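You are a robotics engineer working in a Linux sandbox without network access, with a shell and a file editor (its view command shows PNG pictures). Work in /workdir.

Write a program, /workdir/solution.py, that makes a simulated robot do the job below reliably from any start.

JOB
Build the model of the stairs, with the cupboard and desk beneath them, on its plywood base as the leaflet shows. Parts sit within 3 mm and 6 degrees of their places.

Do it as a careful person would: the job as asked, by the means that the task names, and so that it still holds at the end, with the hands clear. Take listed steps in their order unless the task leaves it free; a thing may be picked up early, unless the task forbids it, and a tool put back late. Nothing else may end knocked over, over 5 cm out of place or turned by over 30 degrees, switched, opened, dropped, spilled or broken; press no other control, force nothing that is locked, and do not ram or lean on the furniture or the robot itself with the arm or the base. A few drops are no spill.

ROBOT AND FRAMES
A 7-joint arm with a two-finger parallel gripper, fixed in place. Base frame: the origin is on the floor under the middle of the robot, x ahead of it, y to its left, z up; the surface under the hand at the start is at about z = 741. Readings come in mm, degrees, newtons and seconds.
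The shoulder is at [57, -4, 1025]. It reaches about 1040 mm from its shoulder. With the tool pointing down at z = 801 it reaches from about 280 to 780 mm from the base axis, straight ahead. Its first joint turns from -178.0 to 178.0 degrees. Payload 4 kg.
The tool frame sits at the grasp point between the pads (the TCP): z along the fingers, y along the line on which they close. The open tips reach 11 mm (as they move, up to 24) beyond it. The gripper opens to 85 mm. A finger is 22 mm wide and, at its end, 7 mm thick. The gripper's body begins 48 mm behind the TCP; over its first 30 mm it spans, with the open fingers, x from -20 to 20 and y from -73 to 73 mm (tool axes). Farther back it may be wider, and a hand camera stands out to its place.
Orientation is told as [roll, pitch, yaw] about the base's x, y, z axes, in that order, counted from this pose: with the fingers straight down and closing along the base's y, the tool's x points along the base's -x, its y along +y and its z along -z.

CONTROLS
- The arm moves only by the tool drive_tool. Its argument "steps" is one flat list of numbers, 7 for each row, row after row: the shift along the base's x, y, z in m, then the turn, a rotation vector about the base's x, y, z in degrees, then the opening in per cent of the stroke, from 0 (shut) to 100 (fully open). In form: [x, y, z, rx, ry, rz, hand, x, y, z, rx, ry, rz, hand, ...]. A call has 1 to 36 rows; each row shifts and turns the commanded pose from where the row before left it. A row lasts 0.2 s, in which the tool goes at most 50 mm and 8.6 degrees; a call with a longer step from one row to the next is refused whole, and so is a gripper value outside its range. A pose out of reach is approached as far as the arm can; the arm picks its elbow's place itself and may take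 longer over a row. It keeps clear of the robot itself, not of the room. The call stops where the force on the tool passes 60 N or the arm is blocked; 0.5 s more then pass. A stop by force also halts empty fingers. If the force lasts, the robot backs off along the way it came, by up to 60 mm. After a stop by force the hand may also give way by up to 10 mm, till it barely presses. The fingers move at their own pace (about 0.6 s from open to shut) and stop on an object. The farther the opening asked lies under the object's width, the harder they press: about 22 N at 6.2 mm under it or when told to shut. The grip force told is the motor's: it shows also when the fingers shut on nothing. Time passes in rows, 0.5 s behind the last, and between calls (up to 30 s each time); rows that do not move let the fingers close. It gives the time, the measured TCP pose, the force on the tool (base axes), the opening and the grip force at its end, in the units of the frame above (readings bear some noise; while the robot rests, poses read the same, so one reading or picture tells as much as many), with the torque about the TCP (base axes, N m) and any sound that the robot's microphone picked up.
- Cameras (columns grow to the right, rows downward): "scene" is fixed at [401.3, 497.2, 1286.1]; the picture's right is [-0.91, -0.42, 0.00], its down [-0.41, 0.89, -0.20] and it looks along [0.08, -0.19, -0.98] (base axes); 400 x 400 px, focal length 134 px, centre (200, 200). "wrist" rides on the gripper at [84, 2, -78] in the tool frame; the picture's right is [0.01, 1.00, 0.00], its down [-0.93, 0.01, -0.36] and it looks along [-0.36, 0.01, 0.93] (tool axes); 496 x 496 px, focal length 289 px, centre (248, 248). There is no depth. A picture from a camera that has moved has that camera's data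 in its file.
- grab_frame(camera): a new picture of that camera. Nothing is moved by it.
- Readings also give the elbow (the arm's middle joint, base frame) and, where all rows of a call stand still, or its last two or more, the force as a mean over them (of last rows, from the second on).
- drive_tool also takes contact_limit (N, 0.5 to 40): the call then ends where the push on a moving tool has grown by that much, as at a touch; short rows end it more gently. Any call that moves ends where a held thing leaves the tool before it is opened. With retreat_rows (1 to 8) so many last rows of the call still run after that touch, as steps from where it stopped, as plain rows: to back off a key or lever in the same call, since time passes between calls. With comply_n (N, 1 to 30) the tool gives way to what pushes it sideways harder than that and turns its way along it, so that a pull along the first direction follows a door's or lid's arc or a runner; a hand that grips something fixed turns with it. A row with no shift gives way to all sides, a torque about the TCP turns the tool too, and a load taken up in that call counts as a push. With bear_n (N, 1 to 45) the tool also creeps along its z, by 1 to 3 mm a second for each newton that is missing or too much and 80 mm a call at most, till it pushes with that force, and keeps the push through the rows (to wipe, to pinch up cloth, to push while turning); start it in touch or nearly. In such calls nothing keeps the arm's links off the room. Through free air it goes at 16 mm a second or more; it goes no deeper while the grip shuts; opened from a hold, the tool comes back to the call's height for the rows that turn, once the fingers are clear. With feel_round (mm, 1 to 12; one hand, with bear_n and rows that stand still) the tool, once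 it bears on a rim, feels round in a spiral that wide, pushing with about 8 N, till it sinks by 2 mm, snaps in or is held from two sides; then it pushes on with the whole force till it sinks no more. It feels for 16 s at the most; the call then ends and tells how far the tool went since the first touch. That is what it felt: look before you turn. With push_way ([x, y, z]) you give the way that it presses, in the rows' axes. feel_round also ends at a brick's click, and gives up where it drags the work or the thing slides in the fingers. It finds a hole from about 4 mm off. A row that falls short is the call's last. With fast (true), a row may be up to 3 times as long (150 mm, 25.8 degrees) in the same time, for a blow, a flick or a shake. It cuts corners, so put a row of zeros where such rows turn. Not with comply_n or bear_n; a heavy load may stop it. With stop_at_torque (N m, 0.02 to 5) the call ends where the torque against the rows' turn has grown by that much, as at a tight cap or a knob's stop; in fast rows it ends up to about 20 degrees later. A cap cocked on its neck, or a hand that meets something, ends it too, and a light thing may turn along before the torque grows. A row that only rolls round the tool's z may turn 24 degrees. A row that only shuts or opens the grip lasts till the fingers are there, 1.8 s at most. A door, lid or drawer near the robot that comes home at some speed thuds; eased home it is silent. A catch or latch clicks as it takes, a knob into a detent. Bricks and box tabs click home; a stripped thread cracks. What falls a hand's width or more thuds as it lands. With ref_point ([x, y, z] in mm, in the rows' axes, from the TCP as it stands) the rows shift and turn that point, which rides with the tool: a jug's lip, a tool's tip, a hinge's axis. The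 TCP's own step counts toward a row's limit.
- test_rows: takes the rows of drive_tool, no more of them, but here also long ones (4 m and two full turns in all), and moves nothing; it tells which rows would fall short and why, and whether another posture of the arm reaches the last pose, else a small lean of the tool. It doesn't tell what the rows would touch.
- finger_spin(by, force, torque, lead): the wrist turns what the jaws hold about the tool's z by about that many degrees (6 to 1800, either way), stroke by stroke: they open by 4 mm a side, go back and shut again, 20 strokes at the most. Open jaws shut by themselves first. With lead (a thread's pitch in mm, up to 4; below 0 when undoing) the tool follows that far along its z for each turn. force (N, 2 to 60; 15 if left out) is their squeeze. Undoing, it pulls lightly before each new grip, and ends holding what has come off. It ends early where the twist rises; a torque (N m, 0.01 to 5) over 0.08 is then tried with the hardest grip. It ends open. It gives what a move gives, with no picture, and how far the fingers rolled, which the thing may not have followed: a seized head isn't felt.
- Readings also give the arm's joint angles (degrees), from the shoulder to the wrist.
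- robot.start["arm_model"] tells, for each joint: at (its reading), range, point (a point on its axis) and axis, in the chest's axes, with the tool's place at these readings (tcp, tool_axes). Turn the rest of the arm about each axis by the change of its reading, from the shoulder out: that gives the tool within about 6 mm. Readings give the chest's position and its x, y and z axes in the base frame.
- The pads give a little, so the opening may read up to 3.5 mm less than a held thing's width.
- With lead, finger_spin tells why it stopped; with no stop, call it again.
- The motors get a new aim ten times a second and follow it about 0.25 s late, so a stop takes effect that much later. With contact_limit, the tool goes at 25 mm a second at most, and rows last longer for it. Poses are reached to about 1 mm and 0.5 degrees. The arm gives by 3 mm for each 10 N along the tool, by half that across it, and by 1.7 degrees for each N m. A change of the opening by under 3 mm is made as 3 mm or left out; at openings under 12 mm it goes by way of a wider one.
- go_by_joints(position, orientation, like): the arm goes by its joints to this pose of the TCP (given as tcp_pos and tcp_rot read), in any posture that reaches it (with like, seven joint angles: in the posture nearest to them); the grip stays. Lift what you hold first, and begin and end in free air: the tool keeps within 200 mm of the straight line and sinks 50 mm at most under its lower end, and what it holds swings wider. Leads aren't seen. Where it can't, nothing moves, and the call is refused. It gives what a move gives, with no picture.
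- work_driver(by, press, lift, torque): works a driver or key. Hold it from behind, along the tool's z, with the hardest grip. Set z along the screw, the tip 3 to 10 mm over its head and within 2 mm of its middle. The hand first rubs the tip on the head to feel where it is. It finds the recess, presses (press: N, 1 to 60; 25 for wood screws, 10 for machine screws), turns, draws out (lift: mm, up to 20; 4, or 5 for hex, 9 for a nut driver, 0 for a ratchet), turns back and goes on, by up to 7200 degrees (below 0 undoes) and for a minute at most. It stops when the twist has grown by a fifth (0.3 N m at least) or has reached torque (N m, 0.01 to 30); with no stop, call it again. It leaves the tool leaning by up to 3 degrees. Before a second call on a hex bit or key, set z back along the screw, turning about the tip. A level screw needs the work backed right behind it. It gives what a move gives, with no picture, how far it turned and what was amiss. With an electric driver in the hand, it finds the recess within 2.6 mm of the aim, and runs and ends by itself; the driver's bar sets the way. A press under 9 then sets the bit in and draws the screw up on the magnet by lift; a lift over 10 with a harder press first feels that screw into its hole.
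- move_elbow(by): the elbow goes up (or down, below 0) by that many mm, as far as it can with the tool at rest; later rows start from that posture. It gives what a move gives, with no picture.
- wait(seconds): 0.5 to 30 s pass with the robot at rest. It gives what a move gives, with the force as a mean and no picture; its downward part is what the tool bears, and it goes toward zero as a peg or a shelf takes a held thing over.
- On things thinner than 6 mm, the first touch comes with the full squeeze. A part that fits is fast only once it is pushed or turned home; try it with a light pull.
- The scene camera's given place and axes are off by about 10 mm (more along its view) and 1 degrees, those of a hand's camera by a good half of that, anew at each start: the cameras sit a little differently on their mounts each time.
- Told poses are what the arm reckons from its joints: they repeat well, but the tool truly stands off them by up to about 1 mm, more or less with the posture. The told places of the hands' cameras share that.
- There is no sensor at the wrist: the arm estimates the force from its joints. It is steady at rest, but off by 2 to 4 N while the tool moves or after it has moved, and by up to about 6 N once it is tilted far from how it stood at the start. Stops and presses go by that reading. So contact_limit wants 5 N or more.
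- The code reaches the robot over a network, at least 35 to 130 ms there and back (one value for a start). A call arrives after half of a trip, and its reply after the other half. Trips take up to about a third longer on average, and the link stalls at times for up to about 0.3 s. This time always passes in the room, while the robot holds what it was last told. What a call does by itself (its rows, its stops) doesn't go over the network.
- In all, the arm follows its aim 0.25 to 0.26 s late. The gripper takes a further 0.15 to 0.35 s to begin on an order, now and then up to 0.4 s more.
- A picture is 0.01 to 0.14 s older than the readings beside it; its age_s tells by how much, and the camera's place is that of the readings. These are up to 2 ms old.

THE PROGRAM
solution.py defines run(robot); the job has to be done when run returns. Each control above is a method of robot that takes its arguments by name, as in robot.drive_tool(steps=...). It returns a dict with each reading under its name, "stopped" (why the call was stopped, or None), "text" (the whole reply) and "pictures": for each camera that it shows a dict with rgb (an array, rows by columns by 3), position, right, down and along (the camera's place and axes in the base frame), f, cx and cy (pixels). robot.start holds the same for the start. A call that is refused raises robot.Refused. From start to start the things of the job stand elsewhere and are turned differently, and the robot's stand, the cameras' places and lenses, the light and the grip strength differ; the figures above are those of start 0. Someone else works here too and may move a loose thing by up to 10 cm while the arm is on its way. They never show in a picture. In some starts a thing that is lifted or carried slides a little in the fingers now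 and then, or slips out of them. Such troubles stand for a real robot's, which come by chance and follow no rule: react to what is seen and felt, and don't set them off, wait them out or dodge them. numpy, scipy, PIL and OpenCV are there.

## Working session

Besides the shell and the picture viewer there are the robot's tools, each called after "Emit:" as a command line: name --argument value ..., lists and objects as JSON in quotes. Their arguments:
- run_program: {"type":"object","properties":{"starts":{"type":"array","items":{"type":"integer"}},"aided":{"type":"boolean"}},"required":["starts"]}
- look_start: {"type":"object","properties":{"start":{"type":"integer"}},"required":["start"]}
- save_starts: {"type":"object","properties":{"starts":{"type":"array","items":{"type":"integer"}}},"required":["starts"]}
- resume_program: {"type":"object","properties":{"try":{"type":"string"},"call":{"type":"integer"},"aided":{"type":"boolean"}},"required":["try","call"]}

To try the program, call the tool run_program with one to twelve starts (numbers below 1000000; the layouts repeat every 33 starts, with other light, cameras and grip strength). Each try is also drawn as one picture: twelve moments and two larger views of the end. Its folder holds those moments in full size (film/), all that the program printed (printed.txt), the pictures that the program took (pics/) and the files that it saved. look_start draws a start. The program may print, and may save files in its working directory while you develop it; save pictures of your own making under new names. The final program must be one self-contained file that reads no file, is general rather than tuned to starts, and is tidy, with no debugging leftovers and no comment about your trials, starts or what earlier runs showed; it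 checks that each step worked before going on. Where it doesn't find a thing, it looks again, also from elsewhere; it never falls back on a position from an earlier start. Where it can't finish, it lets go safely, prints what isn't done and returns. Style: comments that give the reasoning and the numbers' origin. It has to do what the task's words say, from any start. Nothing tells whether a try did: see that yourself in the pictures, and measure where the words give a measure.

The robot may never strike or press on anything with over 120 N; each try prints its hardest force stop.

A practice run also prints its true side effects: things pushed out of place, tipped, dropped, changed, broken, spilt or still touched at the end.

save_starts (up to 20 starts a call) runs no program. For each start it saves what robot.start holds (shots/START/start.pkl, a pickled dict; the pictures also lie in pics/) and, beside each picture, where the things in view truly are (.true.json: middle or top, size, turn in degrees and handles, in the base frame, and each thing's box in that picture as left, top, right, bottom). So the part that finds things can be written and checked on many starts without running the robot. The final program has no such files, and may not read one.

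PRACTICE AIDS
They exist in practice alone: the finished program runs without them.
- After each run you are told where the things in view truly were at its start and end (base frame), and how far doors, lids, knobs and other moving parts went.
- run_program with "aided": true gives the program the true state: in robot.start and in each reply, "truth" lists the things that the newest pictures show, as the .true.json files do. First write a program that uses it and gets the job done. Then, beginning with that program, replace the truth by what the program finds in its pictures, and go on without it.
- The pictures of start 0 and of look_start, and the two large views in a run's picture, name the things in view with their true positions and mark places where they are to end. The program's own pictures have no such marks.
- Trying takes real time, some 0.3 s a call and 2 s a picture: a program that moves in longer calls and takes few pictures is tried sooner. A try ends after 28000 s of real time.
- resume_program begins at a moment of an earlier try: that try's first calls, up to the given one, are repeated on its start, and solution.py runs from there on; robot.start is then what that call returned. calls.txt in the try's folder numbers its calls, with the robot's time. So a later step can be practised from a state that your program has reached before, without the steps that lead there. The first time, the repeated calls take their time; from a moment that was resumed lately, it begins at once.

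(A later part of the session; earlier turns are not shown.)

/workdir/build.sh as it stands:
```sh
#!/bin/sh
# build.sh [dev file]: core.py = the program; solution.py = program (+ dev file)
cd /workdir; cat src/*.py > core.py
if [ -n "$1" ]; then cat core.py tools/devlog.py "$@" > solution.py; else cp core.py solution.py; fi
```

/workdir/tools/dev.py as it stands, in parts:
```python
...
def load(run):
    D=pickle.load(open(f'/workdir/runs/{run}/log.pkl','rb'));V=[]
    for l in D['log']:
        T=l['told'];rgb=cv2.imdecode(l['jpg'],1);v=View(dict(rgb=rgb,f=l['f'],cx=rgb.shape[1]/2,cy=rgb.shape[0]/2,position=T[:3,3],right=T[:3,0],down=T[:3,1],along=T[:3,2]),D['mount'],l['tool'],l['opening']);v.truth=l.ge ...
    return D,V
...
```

```bash
cd /workdir; cat src/80_hands.py
```

```text
# ----------------------------------------------------------------------------
# Taking parts.
# ----------------------------------------------------------------------------

Access = collections.namedtuple("Access", "cost twin opening")
Plan = collections.namedtuple("Plan", "cost grip pick place")
Stop = collections.namedtuple("Stop", "cost release rest put take")
Push = collections.namedtuple("Push", "cost path before after")     # the part's poses round the path's last step
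NO_ACCESS = Access(np.inf, None, None)
PUSHER_OPENING = 13.0


def best_plan(kind, picks, places):
    """The grip that best serves both for taking a part and for putting it down, or None."""
    best = Plan(np.inf, None, None, None)
    for k, grip in enumerate(kind.grips):
        if grip.cost + 1 < best.cost and grip.cost + picks(k).cost < best.cost:
            best = min(best, Plan(grip.cost + picks(k).cost + places(k).cost, grip, picks(k), places(k)),
                       key=lambda plan: plan.cost)
    return best if best.grip else None


class Picker(Finder):

    def access(self, room, T, kind, grip, sides=()):
        """The best way for the hand to hold a part at pose T by a grip, and to come or go with open fingers."""
        options = []
        for k, twin in enumerate(kind.twins):
            tool = T @ twin @ grip.pose
            # The tips may skim the mat: the arm gives way by a millimetre for 2 N.
            if norm(wrist_of(tool)) > LONGEST or room.height(apply(tool, finger_cloud(grip.width))) < -1.2:
                continue
            spare = min(slack(tool), slack(shift(z=kind.entry + 22) @ tool), slack(tool @ shift(z=-35)))
            if spare > 0:
                off_side = min((abs(wrap(bearing(tool[:2, 0]) - self.heading(s))) for s in sides), default=0)
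                awkward = angle_between(tool[:3, 2], -EZ) / 60 + abs(posture(tool)[0][6]) / 300 + ramp(spare, 20, 0)
                reversed_ = k > 0 and kind.shape.flat_sided
                options.append((awkward + off_side / 60 + 1.2 * reversed_ + self.tries[id(grip)] ** 2 / 4, twin, tool))
        best = NO_ACCESS
        for cost, twin, tool in sorted(options, key=lambda option: option[0]):
            way = [tool @ shift(z=-back) for back in (0, 12, 24, 40)]
            if cost < best.cost and room.gap(apply(tool, finger_cloud(grip.width))) > 0.2 and all(
                    room.arm_gap(U) > 0 for U in way[::3]):
                for play in (8, 5, 3):
                    opening = grip.width + 2 * play
                    gap = min(play, *(room.gap(apply(U, finger_cloud(opening))) for U in way))
                    if room.height(apply(tool, finger_cloud(opening))) > -1.5 and gap > 0.5:
                        best = min(best, Access(cost + 4 / (gap + 0.5), twin, opening), key=lambda a: a.cost)
        return best

    def holds(self, part, T, room=None, sides=()):
        """The access to a part at pose T, as a function of the grip's number."""
        room = room or self.room([part])
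        return functools.cache(lambda k: self.access(room, T, part.kind, part.kind.grips[k], sides))

    def final_holds(self, part):
        holds = self.holds(part, self.base @ part.place @ part.release, sides=part.kind.camera)
        return lambda k: NO_ACCESS if part.kind.grips[k].rough else holds(k)

    def grip_cost(self, part, T):
        """How hard it is to pick a part up at all, were it at pose T."""
        plan = best_plan(part.kind, self.holds(part, T), lambda k: Access(0, None, None))
        return plan.cost if plan else np.inf

    def remeasure(self, part, views):
        """Refine a resting part's pose. The newest view alone has to bear it out: the part may have been moved."""
        kind, shape, blockers = part.kind, part.shape, self.blockers([part])

        def scored(start):
            T = fit(shape, start, views, [4, 4, len(views), 1, 1, 4], blockers=blockers).pose
            edges = fit(shape, T, views[-1:], [0.3] * 6, blockers=blockers, reaches=(1.5,)).support
            return edges * min(1.0, colour_match(shape, T, views[-1:], blockers) / 0.5), T
        score, T = scored(part.pose)
        note(" remeasure", views[-1].id, score, ps(inv(self.base) @ T))
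        mark(views[-1], shape, T)
        if len(views) == 1:
            starts = [T] + [pose(d * way) @ part.pose for d in (7, 14) for way in circle(0, 0, 0, 1, 8)
                            if score < 0.8 * kind.clear]
            starts += [start @ kind.decoy for start in starts if kind.decoy is not None]
            better, U = max(map(scored, starts), key=lambda s: s[0])
            if better > max(score + 0.05, 0.65 * kind.clear):
                note(" better", better, ps(inv(self.base) @ U))
                part.pose = U
                raise Replan(f"the {kind.name} lies a little otherwise than it seemed to")
        if score < 0.55 * kind.clear:
            raise Trouble(f"the {kind.name} is not where it was")
        part.pose = T

    def pick(self, part, plan):
        arm, grip, self.handled = self.arm, plan.grip, part
        part.pose = part.pose @ plan.pick.twin
        note("pick", part.kind.name, plan.cost, grip.cost, plan.pick.cost, plan.place.cost, plan.pick.opening, plan.place.opening, ps(grip.pose))

        # The camera on its way in cannot tell depth from a shift along the pads; a look from the side can.
        tool = part.pose @ grip.pose
        side = bearing(tool[:2, 0]) - np.copysign(80, posture(tool)[0][6])
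        views = [self.look_at(apply(part.pose, part.shape.centre), 130 + part.shape.radius, side, 35, part)]
        self.remeasure(part, views)
        overlap = tip_reach(grip.width) - apply(inv(grip.pose), part.shape.cloud)[:, 2].min()
        back = shift(z=-min(overlap, 25) - 12)
        arm.set_grip(plan.pick.opening)
        self.travel(part.pose @ grip.pose @ back)
        views.append(arm.view())
        self.remeasure(part, views)

        tool = part.pose @ grip.pose
        self.tries[id(grip)] += 1
        arrived = arm.drive([tool @ back] + straight(tool @ back, tool, 5), contact_limit=8)
        note(" at", ps(inv(tool) @ arm.tool), arm.force)
        if arrived or norm((arm.tool - tool)[:3, 3]) < 2:
            arm.pinch(grip.width)
            if arm.finger_force < 12:         # it has turned to a narrower way across
                arm.pinch(arm.opening)
        note(" shut", arm.opening, ps(inv(tool) @ arm.tool), arm.force, arm.finger_force, arm.grip)
        if not max(grip.width - 4.5, arm.grip + 1.5) < arm.opening < grip.width + 2.5:
            self.withdraw(plan.pick.opening)
            raise Trouble(f"the fingers did not close on the {part.kind.name}")
        self.held, self.taken = part, (part.pose, plan.pick.opening)
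        self.in_hand = self.gripped = inv(grip.pose)

    def carry(self, T):
        """Lift the part that has just been gripped, see that it has come along, and bring it to pose T."""
        arm, gripped, lifted = self.arm, self.gripped, shift(z=24) @ self.arm.aim
        corners = self.low_route(lifted, T @ inv(gripped))
        arm.glide(straight(arm.aim, lifted, 6))
        self.measure_held()
        goal = T @ inv(self.in_hand)
        self.travel(goal, corners[:-1] + [goal] if corners and self.gripped is gripped else None)

    def measure_held(self):
        """See how the part sits in the hand. The pads fix it across their faces, but it may slide down and turn."""
        self.check_hold()
        view, shape, blockers = self.arm.view(), self.held.shape, self.blockers([self.held])
        pads = view.tool @ shift(z=tip_reach(view.opening) - 10)
        before, down = inv(pads) @ view.tool @ self.gripped, unit(-pads[2, :3] * (1, 0, 1))

        def slid(found):
            slide = inv(pads) @ found.pose @ inv(before)
            return norm(slide[:3, 3]) + norm(turn_between(np.eye(4), slide))

        def tried(slide, start):
            return fit(shape, pads @ slide @ inv(pads) @ start, [view], [0.5, 0.4, 0.6, 0.5, 0.8, 0.4], pads, blockers,
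                       (4, 2.5, 1.5, 1.5))
        drops, asides = [pose(d * down) for d in range(0, 16, 3)], [pose(d * np.cross(EY, down)) for d in range(-6, 7, 3)]
        turns, cants = [turn(a * EY) for a in range(-12, 13, 3)], [turn(a * EX) for a in range(-12, 13, 3)]
        found = tried(np.eye(4), pads @ before)
        rounds = [[A @ B for A in shifts for B in twists if not np.allclose(A, B)] for shifts, twists in
                  ((drops, turns), (asides, turns[2:-2]), ([inv(drops[1])] + drops[:2], cants))]
        if self.held.kind is RAILS:       # it is seen edge on, so a shift and a turn together can look like neither
            rounds = [drops + turns]
        for slides in rounds:
            # Edges behind the part bear out many a pose by chance, so a slide has to be seen clearly.
            found = max([found] + [tried(slide, found.pose) for slide in slides],
                        key=lambda f: f.support - 0.03 * np.sqrt(slid(f)))
        note(" held", view.id, found.support, int(found.count), ps(inv(pads) @ found.pose @ inv(before)), view.opening, against(view, self.held, found.pose))
        mark(view, self.held.shape, found.pose)
        if found.support < self.held.kind.clear * (0.55 - 0.05 * self.tries.total()):     # it may just be faint
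            raise Trouble(f"the {self.held.kind.name} has turned in the fingers")
        self.in_hand = inv(view.tool) @ found.pose
        if slid(found) > 2:
            self.gripped = self.in_hand
        return view

    def withdraw(self, opening):
        self.arm.set_grip(opening)
        self.arm.glide(straight(self.arm.aim, self.arm.aim @ shift(z=-35), 9))

    def let_go(self, opening):
        arm, part = self.arm, self.held
        part.pose, self.held = arm.tool @ self.in_hand, None
        arm.drive([pose(arm.tool[:3, 3], arm.aim[:3, :3])])      # the arm stops pushing before the fingers part
        self.withdraw(opening)

    def set_down(self, T, opening):
        """Lower the held part to a pose till it touches, and let go."""
        arm = self.arm
        self.travel(shift(z=30) @ T @ inv(self.in_hand))
        with contextlib.suppress(Trouble):
            self.measure_held()
        if self.held is not None:
            tool = T @ inv(self.in_hand)
            arm.drive(straight(shift(z=20) @ tool, shift(z=-6) @ tool, 2), contact_limit=5)
            note(" down", ps(inv(tool) @ arm.tool), arm.force, bool(arm.stopped))
            self.let_go(opening)

    def free_spots(self, part):
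        """Places on the bare mat for a part: near it, roomy and within easy reach, the best first."""
        others = np.vstack([apply(inv(self.top) @ T, other.cloud) for other, T in self.blockers([part])])[:, :2]
        size, spots = norm((part.shape.high - part.shape.centre)[:2]) if part.shape.flat_sided else part.shape.radius, []
        for spot in itertools.product(range(-480, 481, 30), range(-170, 200, 30)):
            free, place = norm(others - spot).min() - size, apply(self.top, (*spot, 0))
            if free > 10:
                strain = abs(norm((place - SHOULDER)[:2]) - 520) / 100
                spots.append((norm(place - part.pose[:3, 3]) / 300 + 40 / free + strain ** 2, spot))
        return [self.top @ shift(*spot) for _, spot in sorted(spots)]

    def stopovers(self, part):
        """Places to put a part down for a new grip, the best first: (pose at release, pose at rest)."""
        kind = part.kind
        if kind is RAILS:
            # On the emptied ladder the hand can lean far enough to stand the rail up. Its bar
            # rights itself from 43 degrees, so the hand need not lie down all the way.
            for roll, skew, y in itertools.product((33, 36, 39), (0, 15, -15, 30, -30, 45, -45), (-10, 20, -40, 50, -70)):
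                for side, sign in itertools.product((0, 180), (-1, 1)):
                    T = self.top @ shift(301, y, 15) @ turn((side + skew) * EZ)
                    yield T @ shift(z=1.8) @ turn(sign * roll * EX) @ inv(RAIL_AXES), T @ inv(RAIL_AXES)
            return
        spots = self.free_spots(part)
        for k, (release, rest) in enumerate(kind.layings):
            for spot in spots[:3 if k > 1 else 6]:
                places = [spot @ turn(yaw * EZ) for yaw in range(0, 360, 20)]
                for T in sorted(places, key=lambda T: norm(turn_between(part.pose, T @ rest))):
                    yield T @ release, T @ rest

    def regrip(self, part, suits=lambda T: True):
        """Move a part to a pose that suits and from which it can be taken for its place. False if there is no way.

        A fallen part may need more than one such move, for each turns it by a quarter at most.
        """
        kind, room = part.kind, self.room([part])
        here, onward = self.holds(part, part.pose), self.final_holds(part)
        if np.isinf(self.grip_cost(part, part.pose)):
            return False
        stops = [Stop(k / 50, release, rest, self.holds(part, release, room), self.holds(part, rest, room))
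                 for k, (release, rest) in enumerate(self.stopovers(part))]

        def ways():
            for stop in stops:
                first = best_plan(kind, here, stop.put)
                second = first and best_plan(kind, onward, stop.take)
                if second and suits(stop.rest):
                    yield first.cost + second.cost + stop.cost, first, stop

        def by_another_stop(holds):
            plans = [(best_plan(kind, holds, stop.take), stop) for stop in stops]
            return functools.cache(lambda k: Access(min(
                (plan.cost + stop.put(k).cost for plan, stop in plans if plan), default=np.inf), None, None))
        for moves in range(3):
            onward = by_another_stop(onward) if moves else onward
            best = min(itertools.islice(ways(), 12), key=lambda way: way[0], default=None)
            if best:
                _, plan, stop = best
                note("stopover", best[0], moves, ps(inv(self.base) @ stop.release))
                self.pick(part, plan)
                self.carry(shift(z=30) @ stop.release @ plan.place.twin)
                self.set_down(stop.release @ plan.place.twin, plan.place.opening)
                part.pose = stop.rest
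                return True
        return False

    def clear_way(self, part):
        """Set aside a loose part that keeps the hand from this one. False if that would not help."""
        def frees(other, T):
            T, other.pose = other.pose, T
            cost, other.pose = self.grip_cost(part, part.pose), T
            return cost < np.inf
        loose = [p for p in self.parts if p is not part and not p.fitted and p.pose is not None]
        return any(frees(other, None) and self.regrip(other, functools.partial(frees, other)) for other in loose)

    def settled(self, shape, level):
        """How a flat part comes to rest on mat and racks, from a pose on the mat that may cut through them."""
        points = apply(inv(self.base) @ level, np.vstack([shape.cloud, shape.skin, shape.edges[:, 0]]))
        ground = np.full(len(points), -BASE_THICK)
        for bar in (bar for rack in RACKS for bar in rack.solids):
            over = bar.distance(points * (1, 1, 0) + (1 - BASE_THICK) * EZ) < 0
            ground[over] = np.maximum(ground[over], bar.corners[:, 2].max())
        centre = apply(inv(self.base) @ level, shape.centre)
        arms = np.c_[np.ones(len(points)), (points - centre)[:, :2]]
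        lift, dx, dy = linprog([1, 0, 0], -arms, points[:, 2] - ground, bounds=(None, None)).x
        return self.base @ shift(z=lift) @ turn(np.degrees([dy, -dx, 0]), centre) @ inv(self.base) @ level

    def pushes(self, room, part):
        """Pushes on the sides of a flat part along which it meets nothing.

        A push through the middle goes straight. One at a distance y from it also turns the part, by y / r**2
        a millimetre, where r is the part's mean radius (the usual model of sliding with friction).
        """
        shape, T = part.shape, part.pose
        points, spin = apply(T, shape.cloud), np.degrees(1 / (0.55 * shape.radius) ** 2)
        up = part.kind.up(T)
        level = turn(turn_onto(up, EZ), apply(T, shape.centre)) @ T
        level = shift(z=-room.height(apply(level, shape.corners))) @ level
        others = Room(self.things([part]), self.top)
        least = min(others.gap(points) - 0.5, 8)
        for side, share in itertools.product((0, 90, 180, 270), (0, -0.6, 0.6)):
            middle = pose(apply(T, shape.centre)) @ turn((bearing(level[:2, 0]) + side) * EZ)
            local = apply(inv(middle), points)
            y = share * local[:, 1].max()
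            near = local[abs(local[:, 1] - y) < FINGER_WIDTH / 2]
            edge = near[near[:, 0] < near[:, 0].min() + 4].min(0)
            path = [middle @ shift(edge[0], y + np.sign(y) * FINGER_WIDTH / 2, edge[2])]
            step, M, before = middle @ shift(x=10) @ turn(-10 * y * spin * EZ) @ inv(middle), np.eye(4), T
            for n in range(1, 6 if share else 19):
                M = step @ M
                after = self.settled(shape, M @ level)
                climbs = apply(after - before, shape.centre)[2] > 2 or up @ middle[:3, 0] < -0.1
                if climbs or others.gap(apply(after, shape.cloud)) < least or not self.on_mat(after):
                    break
                path = path + [M @ path[0]]
                if n in (2, 3, 5, 8, 12, 18):
                    # Where a part is turned or ends propped up, the outcome is less sure.
                    yield Push(n / 5 + 1.5 * abs(share) + norm(turn_between(M @ level, after)) / 10, path, before, after)
                before = after

    def pusher_path(self, room, part, path):
        """The tool's poses that bring the nearly shut fingertips along a pusher's poses, or None."""
        fingers, ahead, foot = finger_cloud(PUSHER_OPENING), path[0][:3, 0], room.height(path[0][None, :3, 3])
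        outward = np.cross(unit((path[0][:3, 3] - SHOULDER) * (1, 1, 0)), EZ)
        tilts = [outward * a for a in (0, 10, 20, 30, 40)] + [v * a for a in (15, 25) for v in circle(0, 0, 0, 1, 8)]
        for tilt, quarter, height in itertools.product(tilts, (180, 0, 90, 270), (max(foot - 3, 0), foot + 1.5)):
            tool = pose(path[0][:3, 3]) @ turn(tilt) @ hand_axes(bearing(ahead) + quarter)
            tool = tool @ shift(z=-tip_reach(PUSHER_OPENING))
            tool = shift(z=height - room.height(apply(tool, fingers))) @ tool
            way_in = np.vstack([fingers - back * EZ for back in (0, 15, 35)])
            while part.shape.distance(apply(inv(part.pose) @ tool, way_in)).min() < 4:
                tool = pose(-2 * ahead) @ tool
            tools = [tool @ shift(z=-35), tool] + [pose((U - path[0])[:3, 3] + 5 * ahead) @ tool for U in path]
            if all(slack(U) > 0 and room.gap(apply(U, fingers)) > 0.5 and room.arm_gap(U) > 2 for U in tools):
                return tools
        return None

    def push(self, part):
        """Push a flat part that cannot be gripped where it lies to a better place. False if there is no way to."""
        arm, room, self.handled = self.arm, self.room([part]), part
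        options = sorted(self.pushes(room, part), key=lambda option: option.cost)

        def strain(option):
            reach = norm((option.after[:3, 3] - SHOULDER)[:2])
            return abs(reach - 550) / 5 - room.gap(apply(option.after, part.shape.cloud)) - option.cost

        # Best is a push that is enough even if it falls a step short; next, the one that eases things most.
        cost, tools, T = np.inf, None, None
        for option in options:
            way = option.cost + 2 < cost and self.pusher_path(room, part, option.path)
            if way:
                total = self.grip_cost(part, option.before)
                if np.isinf(total):
                    total = 1000 + strain(option)
                else:
                    total = option.cost + max(total, self.grip_cost(part, option.after))
                if total < cost:
                    cost, tools, T = total, way, option.after
        if tools is None:
            return False
        note("slide", cost < 500, len(tools) - 3, ps(inv(self.top) @ part.pose), ps(inv(self.top) @ T), ps(inv(self.top) @ tools[1]))
        arm.set_grip(PUSHER_OPENING)
        self.travel(tools[0])
        self.remeasure(part, [arm.view()])
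        if arm.drive(straight(tools[0], tools[1], 5), contact_limit=8) or norm((arm.tool - tools[1])[:3, 3]) < 2:
            arm.drive(tools[2:], contact_limit=12)
        note(" slid", arm.force, ps(inv(tools[-1]) @ arm.tool))
        clear = pose(0.4 * (tools[-2] - tools[-1])[:3, 3]) @ arm.aim
        arm.glide([clear, clear, clear @ shift(z=-35)])
        part.pose = T
        self.find_again(part)
        return True
```

```bash
cd /workdir; cat src/90_builder.py; cat tools/dev.py tools/devlog.py tools/e2.py tools/e6.py
```

```text
# ----------------------------------------------------------------------------
# Building.
# ----------------------------------------------------------------------------

def is_small(part, off):
    """Whether an offset from a part's place lies well inside the job's 3 mm and 6 degrees."""
    if part.kind is TREADS:         # till its post is in, it can swing on its pin as far as the next riser lets it
        off = turn(-np.clip(bearing(off[:2, 0]), -8, 8) * EZ, STRING_Y * EY) @ off
    angle = norm(turn_between(np.eye(4), off)) if part.shape.flat_sided else angle_between(off[:3, 2], EZ)
    return norm(apply(off, part.shape.centre) - part.shape.centre) < 2.5 and angle < 4


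class Builder(Picker):

    def sight(self, part, view):
        """The model frame as this view shows it, so that the arm's and the camera's errors cancel."""
        members = [(BASE, np.eye(4))] + [(p.shape, inv(self.base) @ p.pose) for p in self.parts if p.fitted]
        found = fit(Group(members), self.base, [view], [1.5, 1.5, 0.3, 0.05, 0.05, 0.4], self.base @ part.place,
                    self.blockers(), (4, 2.5, 1.5, 1.5))
        note(" sight", view.id, found.support, int(found.count), ps(inv(self.base @ part.place) @ found.pose @ part.place))
        for shape, T in members:
            mark(view, shape, found.pose @ T)
        return found.pose

    def swung(self, tread, view, model):
        """How far a tread's free hole is off the string's under it: till its post is in, it swings on its pin."""
        T, pin_, blockers = model @ inv(self.base) @ tread.pose, model @ tread.place @ shift(y=STRING_Y), self.blockers([tread])
        fits = [(fit(TREAD, turn(angle * EZ, pin_[:3, 3]) @ T, [view], [0.3, 0.3, 0.05, 0.05, 0.05, 3], pin_, blockers), angle)
                for angle in range(-9, 10, 3)]
        found, _ = max(fits, key=lambda tried: tried[0].support - abs(tried[1]) / 100)
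        tread.pose = self.base @ inv(model) @ found.pose
        off = apply(inv(model @ tread.place) @ found.pose, -STRING_Y * EY)[:2] + (0, STRING_Y)
        note(" swung", found.support, int(found.count), off)
        return off

    def seat(self, part, plan):
        """Lower the held part onto its pins or into its slots. Where it stops high, lift it, look and aim anew."""
        arm, entry, model = self.arm, part.kind.entry, self.base
        place, home = part.place @ part.release @ plan.place.twin, min(entry / 3, 3)

        def tool_at(height, aside=(0, 0)):
            return model @ shift(*aside, height) @ place @ inv(self.in_hand)

        def height():
            self.check_hold()
            return (inv(model) @ arm.tool @ self.in_hand - place)[2, 3]
        self.carry(model @ shift(z=entry + 16) @ place)
        for attempt in range(4):
            view = self.measure_held()
            model = self.sight(part, view)
            mouth = np.zeros(2) if part.shape.flat_sided else self.swung(part.mates[0], view, model)
            arm.glide([tool_at(entry + 3, mouth)])
            self.check_hold()
            note(" hover", ps(inv(model) @ arm.tool @ self.in_hand @ inv(pose((0, 0, 0), place[:3, :3])) - pose(place[:3, 3], np.zeros((3, 3)))), arm.force)
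            if attempt == 0:          # the first look is from too high up to go by
                continue
            path = []
            if mouth.any():
                # The tenon enters the tread and then brings it round over the string's hole.
                path = straight(arm.aim, tool_at(entry - 3, mouth), 1.5)
                path += straight(path[-1], tool_at(entry - 4.5), 2) + [tool_at(entry - 4.5)]
            arm.drive(path + straight(path[-1] if path else arm.aim, tool_at(-7), 1.5), contact_limit=6)
            note(" down", ps(inv(model) @ arm.tool @ self.in_hand @ inv(pose((0, 0, 0), place[:3, :3])) - pose(place[:3, 3], np.zeros((3, 3)))), arm.force, bool(arm.stopped))
            if height() > home:       # slots leave 0.3 mm a side, which is about as true as the arm lands
                arm.drive([arm.aim] * 2, bear_n=part.kind.push, feel_round=2.5, push_way=[0, 0, -1])
                arm.aim = arm.tool
                note(" felt", ps(inv(model) @ arm.tool @ self.in_hand @ inv(pose((0, 0, 0), place[:3, :3])) - pose(place[:3, 3], np.zeros((3, 3)))), arm.force, bool(arm.stopped))
            if height() < home:
                return self.let_go(plan.place.opening)
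            arm.glide([shift(z=max(entry - height(), 0) + 3) @ arm.aim])
        raise Trouble(f"the {part.kind.name} does not go in")

    def judge(self, part, T):
        """Take it that a part is at pose T. It counts as fitted if that is its place and its mates are in."""
        goal = self.base @ part.place
        T = part.kind.nearest_twin(T, goal)
        part.fitted = is_small(part, inv(goal) @ T) and all(mate.fitted for mate in part.mates)
        part.pose = goal if part.fitted and part.kind is not TREADS else T
        return part.fitted

    def inspect(self, part):
        """See that the part is in its place. If the first glance leaves a doubt, look from all round."""
        view = self.arm.view()
        model, blockers = self.sight(part, view), self.blockers([part])
        found = fit(part.shape, model @ part.place, [view], [1, 1, 1, 1, 1, 2], blockers=blockers)
        mark(view, part.shape, found.pose)
        note("INSPECT", part.kind.name, found.support, ps(inv(model @ part.place) @ found.pose), against(view, part, model @ part.place))
        if found.support < 0.8 * part.kind.clear or not self.judge(part, self.base @ inv(model) @ found.pose):
            self.rise()
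            views = self.look_round(apply(model @ part.place, part.shape.centre), 150 + part.shape.radius)
            score, T = polish(part.shape, model @ part.place, views, blockers)
            for view in views: mark(view, part.shape, T)
            note("SECOND", views[0].id, score, ps(inv(model @ part.place) @ T))
            if score < 0.65 * part.kind.clear or not self.judge(part, T):
                raise Trouble(f"the {part.kind.name} does not sit in its place")

    def review(self):
        """Look the model over, for a fall or a hard try may have upset a part that was in its place."""
        self.rise()
        views = self.look_model_over()
        for part in [p for p in self.parts if p.fitted]:
            blockers, least = self.blockers([part]), 0.65 * part.kind.clear
            found = fit(part.shape, part.pose, views, [1, 1, 1, 1, 1, 2], blockers=blockers)
            off = inv(self.base @ part.place) @ found.pose
            note("REVIEW", part.kind.name, found.support, int(found.count), ps(off), views[0].id)
            for view in views: mark(view, part.shape, found.pose)
            # Much is hidden by now, so a part has to be seen plainly to be off, or to be gone.
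            if found.count > 80 and (found.support < least or not is_small(part, off)):
                score, T = polish(part.shape, part.pose, views, blockers)
                note(" doubt", score, ps(inv(self.base @ part.place) @ T))
                if score > least:
                    self.judge(part, T)
                elif found.support < least / 2:
                    self.find_again(part)
                    self.judge(part, part.pose)

    def alike(self, part):
        """The loose parts that can stand in for a part. One that lies on the model or on another has to go first."""
        def on_top(p):
            points = apply(p.pose, p.shape.skin)
            return in_sight(points, points[0] - 1e4 * EZ, self.things([p])).mean() < 0.9
        loose = [p for p in self.parts if p.kind is part.kind and not p.fitted and p.pose is not None]
        return list(filter(on_top, loose)) or loose

    def choose(self, part):
        """Let the like part that is easiest to get at be this one. Gives its plan, or None."""
        final = self.final_holds(part)
        plans = [(best_plan(p.kind, self.holds(p, p.pose), final), p) for p in self.alike(part)]
        plan, best = min(plans, key=lambda option: option[0].cost if option[0] else np.inf)
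        part.pose, best.pose = best.pose, part.pose
        return plan

    def bring_within_reach(self, part):
        """For a part that no grip takes straight to its place."""
        for move, T in itertools.product((self.regrip, self.push, self.clear_way), [p.pose for p in self.alike(part)]):
            other = next(p for p in self.parts if p.pose is T)
            part.pose, other.pose = other.pose, part.pose
            if move(part):
                return
        raise Stuck(f"the {part.kind.name} lies where the hand cannot take it")

    def strays(self, part):
        """Loose parts of other kinds that lie on the model and have to come off it first, the highest first."""
        def place(p):
            return apply(inv(self.base) @ p.pose, p.shape.centre)
        loose = [p for p in self.parts if p.kind is not part.kind and not p.fitted and p.pose is not None]
        return sorted((p for p in loose if (abs(place(p)) < BASE.high)[:2].all()), key=lambda p: -place(p)[2])

    def work_on(self, part):
        """Fit a part, or do the next thing that has to be done before it can be taken."""
        if not self.alike(part):
            self.find_again(part)
        if any(self.regrip(stray) for stray in self.strays(part)):
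            return
        plan = self.choose(part)
        if plan:
            self.pick(part, plan)
            self.seat(part, plan)
            self.inspect(part)
        else:
            self.bring_within_reach(part)

    def recover(self, part):
        """After trouble: put back what is held, find the part that was in work, and see to the model."""
        at_model = BASE.distance(apply(inv(self.base), self.arm.tool[None, :3, 3]) * (1, 1, 0))[0] < 100
        if self.held is not None:
            self.set_down(*self.taken)
        lost = part if self.handled is None or self.handled.fitted else self.handled
        self.find_again(lost)
        self.judge(lost, lost.pose)
        if at_model:
            self.review()

    def build(self):
        """Work on the first part that is not in its place, till a last look finds them all in."""
        turns, trouble = collections.Counter(), None
        for part in iter(lambda: next((p for p in self.parts if not p.fitted), None), None):
            turns[part] += 1
            if turns[part] == 1:
                self.tries.clear()
                checkpoint(self, str(self.parts.index(part)))
            elif turns[part] > 16:
                raise Stuck(f"the {part.kind.name} could not be fitted")
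            try:
                if trouble is None or isinstance(trouble, Replan):
                    self.work_on(part)
                else:
                    self.recover(part)
                trouble = None
                if all(p.fitted for p in self.parts):
                    checkpoint(self, "19")
                    self.review()
            except Trouble as error:
                note("TROUBLE", error)
                checkpoint(self, f"{self.parts.index(part)}t{turns[part]}")
                print(f"Trouble: {error}.")
                trouble = error
                turns[part] += 4 * isinstance(error, Stuck)      # a fresh look may help, but not many

    def stand_clear(self):
        """Let go of whatever is still held, where it cannot fall, and take the hand away from the work."""
        arm = self.arm
        if self.held is not None:
            with contextlib.suppress(Trouble):
                self.set_down(*self.taken)
        if self.held is not None:
            arm.drive(straight(arm.aim, shift(z=self.top[2, 3] - arm.aim[2, 3]) @ arm.aim, 4), contact_limit=6)
            self.let_go(self.taken[1])
        self.rise()
        arm.glide([arm.aim])

    def prepare(self):
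        self.find_base()
        self.unknown = UNSEEN
        self.calibrate()
        views = self.overview()
        self.find_leaflet(views)
        self.find_parts(views)
        for part in self.parts:
            if part.pose is None:
                with contextlib.suppress(Trouble):      # it may come to light as others are taken away
                    self.find_again(part)
        self.unknown = []


def run(robot):
    builder = Builder(robot, leaflet_steps())
    try:
        builder.prepare()
        builder.build()
    except (Trouble, robot.Refused) as error:
        print(f"Stopped: {error}.")
    finally:
        builder.stand_clear()
    missing = [part.kind.name for part in builder.parts if not part.fitted]
    print(f"Not done; still to be fitted: {', '.join(missing)}." if missing else "All 19 parts are seen in their places.")
import sys; sys.path.insert(0,'/workdir'); sys.path.insert(0,'/workdir/tools')
import pickle, json, time, os
from core import *
from PIL import Image
np.set_printoptions(precision=2,suppress=True,linewidth=170)
def x1views():
    L=pickle.load(open('/workdir/data/x1j.pkl','rb'))
    m=twist(np.load('/workdir/data/x1_cal.npy'));V=[]
    for l in L:
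        l['pic']['rgb']=cv2.imdecode(l['pic']['jpg'],1);V.append(View(l['pic'],m,pose(l['p'],l['R']),l['opening']))
    return V,m
def overlay(v,items,size=470,crop=True,blockers=(),label='',mask=False,pad=15,raw=False):
    uvs=[v.project(apply(T,v.outline(s,T,[b for b in blockers if b[1] is not T])[0])) for s,T in items]
    H=v.rgb.shape[0];a=np.vstack(uvs) if uvs else np.zeros((0,2))
    if crop and len(a): c=(a.min(0)+a.max(0))/2;h=(a.max(0)-a.min(0)).max()/2+pad
    else: c=np.array([H/2,H/2]);h=H/2
    k=size/(2*h);M=np.array([[k,0,-(c[0]-h)*k],[0,k,-(c[1]-h)*k]])
    rgb=v.rgb.copy()
    if mask: rgb[...,2][v.free==0]=130
    im=cv2.warpAffine(rgb,M,(size,size),flags=cv2.INTER_CUBIC)
    for j,uv in enumerate([] if raw else uvs):
        for p in (uv-(c-h))*k: cv2.circle(im,tuple(int(round(q*8)) for q in p),6,[(0,255,255),(255,0,255),(255,0,0),(0,90,255),(0,255,0)][j%5],-1,cv2.LINE_AA,3)
    cv2.putText(im,label,(3,14),0,.45,(255,255,0),1);return im
def sheet(ims,cols=4,out='/workdir/v/a.png'):
    ims=list(ims)
    while len(ims)%cols: ims.append(ims[0]*0)
    Image.fromarray(np.vstack([np.hstack(ims[i:i+cols]) for i in range(0,len(ims),cols)])).save(out)
def load(run):
    D=pickle.load(open(f'/workdir/runs/{run}/log.pkl','rb'));V=[]
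    for l in D['log']:
        T=l['told'];rgb=cv2.imdecode(l['jpg'],1);v=View(dict(rgb=rgb,f=l['f'],cx=rgb.shape[1]/2,cy=rgb.shape[0]/2,position=T[:3,3],right=T[:3,0],down=T[:3,1],along=T[:3,2]),D['mount'],l['tool'],l['opening']);v.truth=l.get('truth');v.id=len(V);v.log=l;V.append(v)
    return D,V
ECHO[0]=True
def offline(run,name):
    D,V=load(run);c=D['check'][name]
    b=Builder.__new__(Builder);a=b.arm=Arm.__new__(Arm);b.parts=leaflet_steps()
    a.aim,a.grip,a.camera,a.mount=c['aim'],c['grip'],c['camera'],c['mount'];a.tool=a.aim;a.opening=a.grip;vars(b).update(c['own'])
    for p,(T,f) in zip(b.parts,c['parts']): p.pose,p.fitted=T,f
    b.held=None if c['held'] is None else b.parts[c['held']];b.unknown=[];b.tries=collections.Counter();b.handled=None
    return b,D,V


# ---- DEV ----
import pickle, time, traceback, os, base64
np.set_printoptions(precision=2,suppress=True,linewidth=200)
LOG=[];CHECK={};RESUME=None
class Spy:
    def __init__(s,r): s.r=r; s.n=0; s.start=r.start; s.Refused=r.Refused; s.last=r.start; s.truth=None
    def __getattr__(s,k):
        f=getattr(s.r,k)
        def g(**kw):
            s.n+=1
            try: o=f(**kw)
            except s.r.Refused as e: note('REFUSED',k,e); raise
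            if o.get('truth') is not None: s.truth=o['truth']
            if k!='grab_frame':
                s.last=o
                extra=[l for l in o['text'].split('\n') if l.split(':')[0] not in('t','tcp_pos','tcp_rot','force','torque','opening','finger_force','joint angles','elbow','chest position','chest axes') and not l.startswith('joints allow') and 'as much as was asked' not in l and 'mean' not in l[:30] and l.strip()]
                if extra or k!='drive_tool': note(f'  [{s.n}]',k,' / '.join(extra)[:300])
            return o
        return g
_view=Arm.view
def _logged(self):
    v=_view(self); v.id=len(LOG); v.truth=self.robot.truth
    LOG.append(dict(jpg=cv2.imencode('.jpg',v.rgb,[1,93,cv2.IMWRITE_JPEG_SAMPLING_FACTOR,cv2.IMWRITE_JPEG_SAMPLING_FACTOR_444])[1],f=v.f,told=v.told,tool=v.tool,opening=v.opening,call=self.robot.n,truth=self.robot.truth))
    return v
Arm.view=_logged
def checkpoint(b,name):
    a=b.arm;CHECK[name]=dict(call=a.robot.n,aim=a.aim,grip=a.grip,strength=a.strength,camera=a.camera,mount=a.mount.copy(),parts=[(p.pose,p.fitted) for p in b.parts],held=b.parts.index(b.held) if b.held else None,
        own={k:(tuple(v) if isinstance(v,Grip) else v) for k,v in vars(b).items() if k not in('arm','parts','held','unknown','handled','tries')})
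    note('== checkpoint',name,'call',a.robot.n,'t',a.robot.last['t'],'real',int(time.time()-T0))
def begin(robot):
    global T0;T0=time.time()
    robot=Spy(robot)
    if not RESUME: return Builder(robot,leaflet_steps())
    c=pickle.loads(base64.b64decode(RESUME));robot.n=c['call'];robot.start=robot.wait(seconds=.5)
    b=Builder(robot,leaflet_steps());restore(b,c);return b
def restore(b,c):
    a=b.arm;a.aim,a.grip,a.camera,a.mount=c['aim'],c['grip'],c['camera'],c['mount'];vars(b).update(c['own']);a.strength=c.get('strength',50)
    for p,(T,f) in zip(b.parts,c['parts']): p.pose,p.fitted=T,f
    b.held=None if c['held'] is None else b.parts[c['held']];b.unknown=[]
def finish(b):
    open('notes.txt','w').write('\n'.join(NOTES)+'\n')
    pickle.dump(dict(log=LOG,base=b.base,mount=b.arm.mount,marks=MARKS,check=CHECK),open('log.pkl','wb'))
_prepare=Builder.prepare;_run=run;_B=Builder
def run(robot):
    global Builder
    b=begin(robot);Builder=lambda *a:b
    if RESUME: b.prepare=lambda:None
    try: _run(b.arm.robot)
    except Exception: note(traceback.format_exc());print(traceback.format_exc()[-300:])
    checkpoint(b,'end');finish(b)
# forced drops (practice of the recovery only); a part that cannot be recovered is skipped with its dependants
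P_DROP=0.4
_carry=Builder.carry;_drive=Arm.drive;_measure=Builder.measure_held
def carry(self,T):
    p=self.held
    if not hasattr(self.arm,'rng'): self.arm.rng=np.random.default_rng(int(abs(self.base[0,3])*1000))
    self.arm.armed=not hasattr(p,'tested') and self.arm.rng.random()<P_DROP;p.tested=True
    try: _carry(self,T)
    finally: self.arm.armed=False
def drive(self,path,**o):
    if not(getattr(self,'armed',False) and len(path)>7): return _drive(self,path,**o)
    self.armed=False;rows=[]
    for goal in path:
        for T in straight(self.aim,goal,42):
            rows.append([*(T-self.aim)[:3,3]/1000,*turn_between(self.aim,T),100*self.grip/STROKE]);self.aim=T
    k=int(self.rng.random()**1.3*min(len(rows)-2,32));note('FORCED row',k,'of',len(rows));rows=rows[:k+3]
    for r in rows[k:]: r[6]=min(100,100*(self.opening+12)/STROKE)
    self.note(self.robot.drive_tool(steps=np.ravel(rows).tolist()));self.aim=self.tool;self.grip=self.opening;self.stopped='left the tool'
    return False
Builder.carry=carry;Arm.drive=drive
def build(self):
    turns,trouble,skip=collections.Counter(),None,set()
    for part in iter(lambda: next((p for p in self.parts if not p.fitted and p not in skip and all(m.fitted for m in p.mates)),None),None):
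        turns[part]+=1
        if turns[part]==1: self.tries.clear();checkpoint(self,str(self.parts.index(part)))
        elif turns[part]>11: skip.add(part);note('TROUBLE G A V E');trouble=None;continue
        try:
            if trouble is None or isinstance(trouble,Replan): self.work_on(part)
            else: self.recover(part);checkpoint(self,f"{self.parts.index(part)}r{turns[part]}")
            trouble=None
            if all(p.fitted for p in self.parts): checkpoint(self,"19");self.review()
        except Trouble as error:
            note("TROUBLE",error);checkpoint(self,f"{self.parts.index(part)}t{turns[part]}");trouble=error
            turns[part]+=11*isinstance(error,Stuck)
Builder.build=build
```

```bash
cd /workdir; for f in t14 t18 t22 t23 s2 sm why ed t11 t4 res top; do echo "#### $f"; cat tools/$f.py; done
```

```text
#### t14
# t14.py RUN:checkpoint:view,view,... : offline hunt for the checkpoint's part
from dev import *
ims=[]
for a in sys.argv[1:]:
    run,k,ids=a.split(':');b,D,V=offline(run,k);p=b.parts[int(k)];ids=[int(i) for i in ids.split(',')]
    first=[T for j,n,T in D['marks'] if V[j].log['call']>D['check'][k]['call']][0]
    q=min((q for q in b.parts if q.kind is p.kind and not q.fitted),key=lambda q:norm((q.pose-first)[:3,3]));q.pose=None
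    views=[V[i] for i in ids];c=views[0].camera;s=apply(inv(b.top),c[:3,3]+(b.top[2,3]-c[2,3])/c[2,2]*c[:3,2]);t=time.time()
    area=((s[0]-220,s[0]+220),(s[1]-220,s[1]+220)) if len(ids)<7 else (MAT_X,MAT_Y)
    sc,T=b.hunt(p.kind,views,*area);print(time.time()-t)
    ims+=[overlay(v,[(p.shape,T)],300,label=str(v.id),blockers=b.blockers(),mask=True,pad=40) for v in best_views(views,p.shape,T,b.blockers())[-3:]]
    q.pose=T;t=time.time();b.hunt(p.kind,views,*area);print(time.time()-t)
sheet(ims,6)
#### t18
from dev import *
b,D,V=offline('015_start0','18t2');p=b.parts[18];p.pose=None
for i in (145,148,155,159,162,169,176):
    b.hunt(RAILS,V[i:i+3],(150,450),(-110,190))
ECHO[0]=False
for run in ('015_start0','015_start11','015_start13','013_start7','013_start9','012_start3','011_start1','011_start12'):
    try: D,V=load(run)
    except Exception as e: continue
    print(run,*['%d:%.2f'%(j,fit(RAIL,T,[V[j]],[1]*6).support) for j,n,T in D['marks'] if n=='RAIL'][:5],'..',*['%d:%.2f'%(j,fit(RAIL,T,[V[j]],[1]*6).support) for j,n,T in D['marks'] if n=='RAIL'][-10:])
#### t22
from dev import *
P=pickle.load(open('../runs/020_start0/hand.pkl','rb'));ims=[]
def cyl(zs,r): return Solid(np.vstack([circle(0,0,z,r,24) for z in zs]))
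S=[box(42, 80, (-90, -60)),cyl((-225,-84),38),cyl((-348,-225),45),box((72,106),36,(-114,-76)),box((36,85),20,(-120,-104)),box((35,75),94,(-165,-135)),box((-58,-36),44,(-128,-82))]+finger_solids(30)
off=np.array(eval(sys.argv[1]))
for p,T,j in P:
    v=View(p,shift(*off));k=2.2;c=(v.project(apply(T,[0,0,-110-110*(len(ims)>3)]))-120).astype(int);im=cv2.resize((255*(v.rgb[c[1]+20:c[1]+220,c[0]:c[0]+240]/255.)**.7).astype(np.uint8),None,fx=k,fy=k,interpolation=cv2.INTER_CUBIC)
    for s in S:
        h=cv2.convexHull(((v.project(apply(T,s.corners))-c-(0,20)+.5)*k).astype(np.int32));cv2.polylines(im,[h],True,(0,255,255),1)
    ims.append(im)
sheet(ims,3)
#### t23
# wall string colour statistics
from dev import *
import glob
for r in ['015_start0','011_start1','017_start2','012_start3','012_start4','011_start5','011_start6','013_start7','014_start8','013_start9','013_start10','015_start11','011_start12','015_start13','015_start14','015_start15','017_start16','017_start17','017_start18','017_start19']:
    D,V=load(r);out=[]
    for j,n,T in [m for m in D['marks'] if m[1]=='WALL_STRING']:
        v=V[j];s=WALL_STRING;k=((unit(apply(inv(T),v.eye)-s.skin)*s.skin_normals).sum(1)>.4)&(abs(s.skin_normals[:,1])>.9)
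        P=apply(T,s.skin[k]);P=P[v.shows(P,[(getattr(sys.modules['core'],a),U) for i,a,U in D['marks'] if i==j and a!=n])]
        if len(P)<60: continue
        rr,g,b=np.log(cv2.GaussianBlur(v.rgb.astype(np.float32),(0,0),.8)+4).transpose(2,0,1);tone=np.stack([rr-g,b-g,g],-1)
        px=cv2.blur(tone,(5,5))[::3,::3][(v.free[::3,::3]>0)&(g[::3,::3]>np.log(35))];gr=px[:,0]+.3*px[:,1];mat=np.median(px[gr<=np.percentile(gr,8)],0)
        for _ in range(3): off=norm(px[:,:2]-mat[:2]);mat=np.median(px[off<=max(.05,off.min())],0)
        out.append(np.median(sample(tone-mat,v.project(P)),0))
    if out: print(r,len(out),*np.percentile(out,[10,90],axis=0).T)
#### s2
# s2.py RUN:id[clr] ... : like see.py, several runs
from dev import *
import core
ims=[];n=len(sys.argv)-1;cols=min(n,3 if n in(5,6,9) else 4);size=min(520,1600//cols);L=functools.cache(load)
for a in sys.argv[1:]:
    if ':' in a: run,a=a.split(':')
    D,V=L(run);i=int(a.rstrip('clr'));it=[(getattr(core,k),T) for j,k,T in D['marks'] if j==i];bl=it
    if 'c' in a: it=it[:1]
    if 'l' in a: it=it[-1:]
    ims.append(overlay(V[i],it,size,crop='c' in a or 'l' in a,blockers=bl,label=run[-7:]+' '+a,pad=45,raw='r' in a))
sheet(ims,cols)
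#### sm
# sm.py RUN... : one line a part: tries, troubles
import sys,glob,re
for a in sys.argv[1:]:
  for d in sorted(glob.glob(f'/workdir/runs/{a}*')):
    try: L=open(d+'/notes.txt').read().split('\n')
    except OSError: continue
    f=[float(re.search(r' (-?\d\.\d\d) ',l)[1]) for l in L if l.startswith('found')][:19];nx=[float(re.search(r' (-?\d\.\d\d) ',l)[1]) for l in L if l.startswith('   next')]
    out=f"{d.split('/')[-1]} found {len(f)} min {min(f,default=0)} false {max(nx,default=0)} |";rv=[]
    for l in L:
        if l.startswith('== check'): out+=f" {l.split()[2]}:"+(l.split()[-1] if 'end' in l else '')
        elif l.startswith(' down'): out+='.'
        elif l.startswith('stopover'): out+='R'
        elif l.startswith('FORCED'): out+='F'
        elif l.startswith('SECOND'): out+='2'
        elif l.startswith(' doubt'): out+='?'
        elif l.startswith(' felt'): out+='f'
        elif l.startswith('slide'): out+='S'
        elif l.startswith(' held'):
            v=[float(x) for x in re.search(r'\((.*?)\)',l)[1].replace('|','').split()]
            if sum(x*x for x in v)>6: out+=f"~{l.split()[1]}"
        elif l.startswith('TROUBLE'): out+='['+' '.join(l.split()[-4:])+']'
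        elif l.startswith('REVIEW'):
            v=[float(x) for x in re.search(r'\((.*?)\)',l)[1].replace('|','').split()];rv.append((float(re.search(r' (\d\.\d\d) ',l)[1]),sum(x*x for x in v[:3])**.5,sum(x*x for x in v[3:])**.5))
        elif 'Error' in l or 'Trouble:' in l or 'REFUSED' in l: out+=' !!'+l[-70:]
    if rv: out+=' review sup %.2f off %.1f rot %.1f'%(min(r[0] for r in rv),max(r[1] for r in rv),max(r[2] for r in rv))
    print(re.sub(r' \d+:\.(?= )','',out).replace('out of the fingers','drop'))
#### why
# why.py RUN CKPT PART : why grips are rejected
from dev import *
import core
def name(s): return next((k for k,v in vars(core).items() if v is s),'rack' if s in RACKS else 'surr')
def worst(room,pts): 
    r=[(Room([o],np.eye(4)).gap(pts),name(o[0])) for o in room.obstacles]+[(room.height(pts),'table')];return min(r)
def why(b,p,T=None):
    T=p.pose if T is None else T;room=b.room([p]);out=[]
    for k,g in enumerate(p.kind.grips):
        for tw in p.kind.twins:
            tool=T@tw@g.pose
            if tool[2,2]>-0.3: continue
            sp=min(slack(tool),slack(shift(z=p.kind.entry+22)@tool),slack(tool@shift(z=-35)))
            h=room.height(apply(tool,finger_cloud(g.width)))+1.2
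            f=min(room.gap(apply(tool@shift(z=-z),finger_cloud(g.width+6))) for z in(0,12,24,40))-.5;a=min(room.arm_gap(tool@shift(z=-z)) for z in(0,40))
            out.append((min(sp,h,f,a),k,sp,h,f,a,tool))
    out.sort(key=lambda o:-o[0])
    print(p.kind.name,ps(inv(b.top)@T),'r %.0f'%norm((T[:3,3]-SHOULDER)[:2]))
    for m,k,sp,h,f,a,tool in out[:4]:
        g=p.kind.grips[k];print('  g%d w%.0f c%.1f lean %.0f reach %.0f table %.1f fing %.1f %s arm %.1f %s'%(k,g.width,g.cost,angle_between(tool[:3,2],-EZ),sp,h,f,worst(room,apply(tool,finger_cloud(g.width+6)))[1],a,worst(room,apply(tool,HAND_BODY))[1]),np.round(posture(tool)[0][4:]),'%.0f'%norm(wrist_of(tool)))
if __name__=='__main__':
    for a in sys.argv[1:]:
        r,c,k=a.split(':');b,D,V=offline(r,c);why(b,b.parts[int(k)])
#### ed
def sub(f,*pairs):
    import glob
    f,=glob.glob(f'/workdir/src/{f}*');s=open(f).read()
    for a,b in zip(pairs[::2],pairs[1::2]):
        if isinstance(a,tuple):
            i=s.index(a[0]);j=s.index(a[1],i) if a[1] else len(s);s=s[:i]+b+s[j:]
        else:
            assert s.count(a)==1,(s.count(a),a);s=s.replace(a,b)
    open(f,'w').write(s)
#### t11
# offline dry run of the planner through a whole layout
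from dev import *
import core
def dry(b,only=None,say=print):
    out=[]
    b.pick=b.carry=lambda *a:None;b.set_down=lambda *a:None;b.travel=lambda *a:None;b.remeasure=lambda *a:None;b.find_again=lambda p:None
    a=b.arm;a.view=lambda:None;a.drive=a.glide=lambda *x,**k:True;a.force=0
    for k,p in enumerate(b.parts):
        s='';t=time.time()
        if (only is None or k in only) and not p.fitted:
            for it in range(7):
                plan=b.choose(p)
                if plan: s+=f'{plan.cost:.1f}';break
                n=len(NOTES)
                try: b.bring_within_reach(p)
                except Trouble: s+='STUCK';break
                l=[x for x in NOTES[n:] if x.startswith(('slide','stopover'))][0]
                s+='R' if l.startswith('stop') else ('S' if 'True' in l else 's')+l.split()[2]+','
            else: s+='LOOP'
            out.append(f'{k}:{s}'+(f'({time.time()-t:.0f}s)' if time.time()-t>5 else ''))
        p.pose,p.fitted=b.base@p.place,True
    return ' '.join(out)
if __name__=='__main__':
    ECHO[0]='-v' in sys.argv
    for run in sys.argv[1:]:
        if run[0]!='-':
            b,D,V=offline(*(run.split(':')+['0'])[:2]);print(run,dry(b),flush=True)
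#### t4
# t4.py RUN... : offline first search, compared with the run's
from dev import *
import re
ECHO[0]=False
for run in sys.argv[1:]:
    b,D,V=offline(run,'0');old=[p.pose for p in b.parts];NOTES.clear();t=time.time()
    for p in b.parts: p.pose=None
    b.find_parts([v for v in V if v.log["call"]<=D["check"]["0"]["call"]][-10:])
    f=sorted((float(re.search(r' (-?\d\.\d\d) ',l)[1]),l.split()[1][:4]+l.split()[2][:4]) for l in NOTES if l.startswith('found'));n=sorted((float(re.search(r' (-?\d\.\d\d) ',l)[1]),l.split()[1][:4]+l.split()[2][:4]) for l in NOTES if l.startswith('   next'))
    d=[min(norm(apply(p.pose,p.shape.centre)-apply(T,p.shape.centre)) for T,q in zip(old,b.parts) if q.kind is p.kind and T is not None) if p.pose is not None else 999 for p in b.parts]
    if os.environ.get("V"): print("\n".join(l for l in NOTES if l.startswith("   next") and float(re.search(r" (-?\d\.\d\d) ",l)[1])>.38))
    print(run,len(f),f[:3],n[-2:],'moved %.1f'%max(d),b.parts[int(np.argmax(d))].kind.name,'%.0fs'%(time.time()-t),flush=True)
#### res
# res.py RUN CHECKPOINT : append the saved state to solution.py, print the call number
import sys,pickle,base64
c=pickle.load(open(f'/workdir/runs/{sys.argv[1]}/log.pkl','rb'))['check'][sys.argv[2]]
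open('/workdir/solution.py','a').write(f"\nRESUME={base64.b64encode(pickle.dumps(c))!r}\n");print('call',c['call'])
#### top
# top.py RUN... : top-down mosaic of the overview pictures with the found parts
from dev import *
ims=[]
for run in sys.argv[1:]:
    b,D,V=offline(run,'0');V=V[9:19];k=0.82
    x,y=np.meshgrid(np.arange(-560,540,1/k),np.arange(330,-270,-1/k));P=apply(b.top,np.stack([x,y,0*x+12],-1))
    tot=np.zeros(x.shape+(3,));cnt=np.zeros(x.shape)+1e-12
    for v in V:
        uv=v.project(P);w=sample(v.free,uv,cv2.INTER_NEAREST)*unit(v.eye-P)[...,2].clip(0)**40;tot+=w[...,None]*sample(v.rgb,uv);cnt+=w
    im=(tot/cnt[...,None]).astype(np.uint8)
    def px(p): p=apply(inv(b.top),p);return np.c_[(p[:,0]+560)*k,(330-p[:,1])*k]
    for p in b.parts:
        if p.pose is not None:
            for q in px(apply(p.pose,p.shape.outline(apply(inv(p.pose),p.pose[:3,3]+1e4*EZ+50))[0])): cv2.circle(im,tuple(int(t*8) for t in q),3,(0,255,255),-1,cv2.LINE_AA,3)
    c=px(np.array([SHOULDER]))[0]
    for r in (300,700): cv2.circle(im,tuple(int(t) for t in c),int(r*k),(255,0,0),1)
    cv2.putText(im,run,(3,14),0,.45,(255,255,0),1);ims.append(im)
sheet(ims,2)
```

View /workdir/start0/pics/000_scene.png

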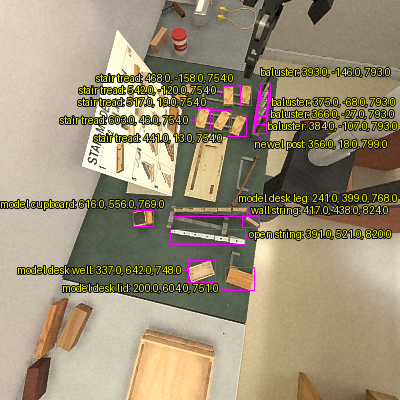

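```bash
cd /workdir; ./build.sh tools/e2.py; cd tools; timeout 400 python3 t23.py 2>&1 | tail -22; grep -c " hunt" ../runs/01[5-7]*/notes.txt; python3 - <<'E'
from dev import *
D,V=load('017_start10')
print(V[72].truth[:3])
print([t['name'] for t in V[72].truth])
E
```

```text
015_start0 6 [0.03 0.15] [0.02 0.09] [-0.7  0. ]
011_start1 5 [0.08 0.19] [0.11 0.21] [-0.22  0.01]
017_start2 6 [0.12 0.14] [0.17 0.2 ] [-0.39  0.04]
Traceback (most recent call last):
  File "/workdir/tools/t23.py", line 5, in <module>
    D,V=load(r);out=[]
        ~~~~^^^
  File "/workdir/tools/dev.py", line 29, in load
    D=pickle.load(open(f'/workdir/runs/{run}/log.pkl','rb'));V=[]
EOFError: Ran out of input
../runs/015_start0/notes.txt:14
../runs/015_start10/notes.txt:22
../runs/015_start11/notes.txt:8
../runs/015_start13/notes.txt:4
../runs/015_start14/notes.txt:10
../runs/015_start15/notes.txt:16
../runs/015_start2/notes.txt:6
../runs/015_start8/notes.txt:9
../runs/016_start14/notes.txt:2
../runs/017_start10/notes.txt:20
../runs/017_start16/notes.txt:5
../runs/017_start17/notes.txt:74
../runs/017_start18/notes.txt:13
../runs/017_start19/notes.txt:32
../runs/017_start2/notes.txt:8
[{'name': 'model cupboard', 'centre': [515.0, 364.0, 794.0], 'size': [60.0, 50.0, 56.0], 'yaw': -58.0, 'tilt': 0, 'foot_top_z': [766.0, 822.0]}, {'name': 'model desk leg', 'centre': [565.0, 284.0, 785.0], 'size': [12.0, 50.0, 54.0], 'yaw': -58.0, 'tilt': 0, 'foot_top_z': [758.0, 812.0]}, {'name': 'model desk well', 'centre': [255.0, 673.0, 755.0], 'size': [89.0, 50.0, 14.0], 'yaw': -102.0, 'tilt': 0, 'foot_top_z': [748.0, 762.0]}]
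['model cupboard', 'model desk leg', 'model desk well', 'model desk lid', 'wall string', 'open string', 'stair tread', 'newel post', 'stair tread', 'baluster', 'stair tread', 'baluster', 'stair tread', 'baluster', 'stair tread', 'baluster']
```

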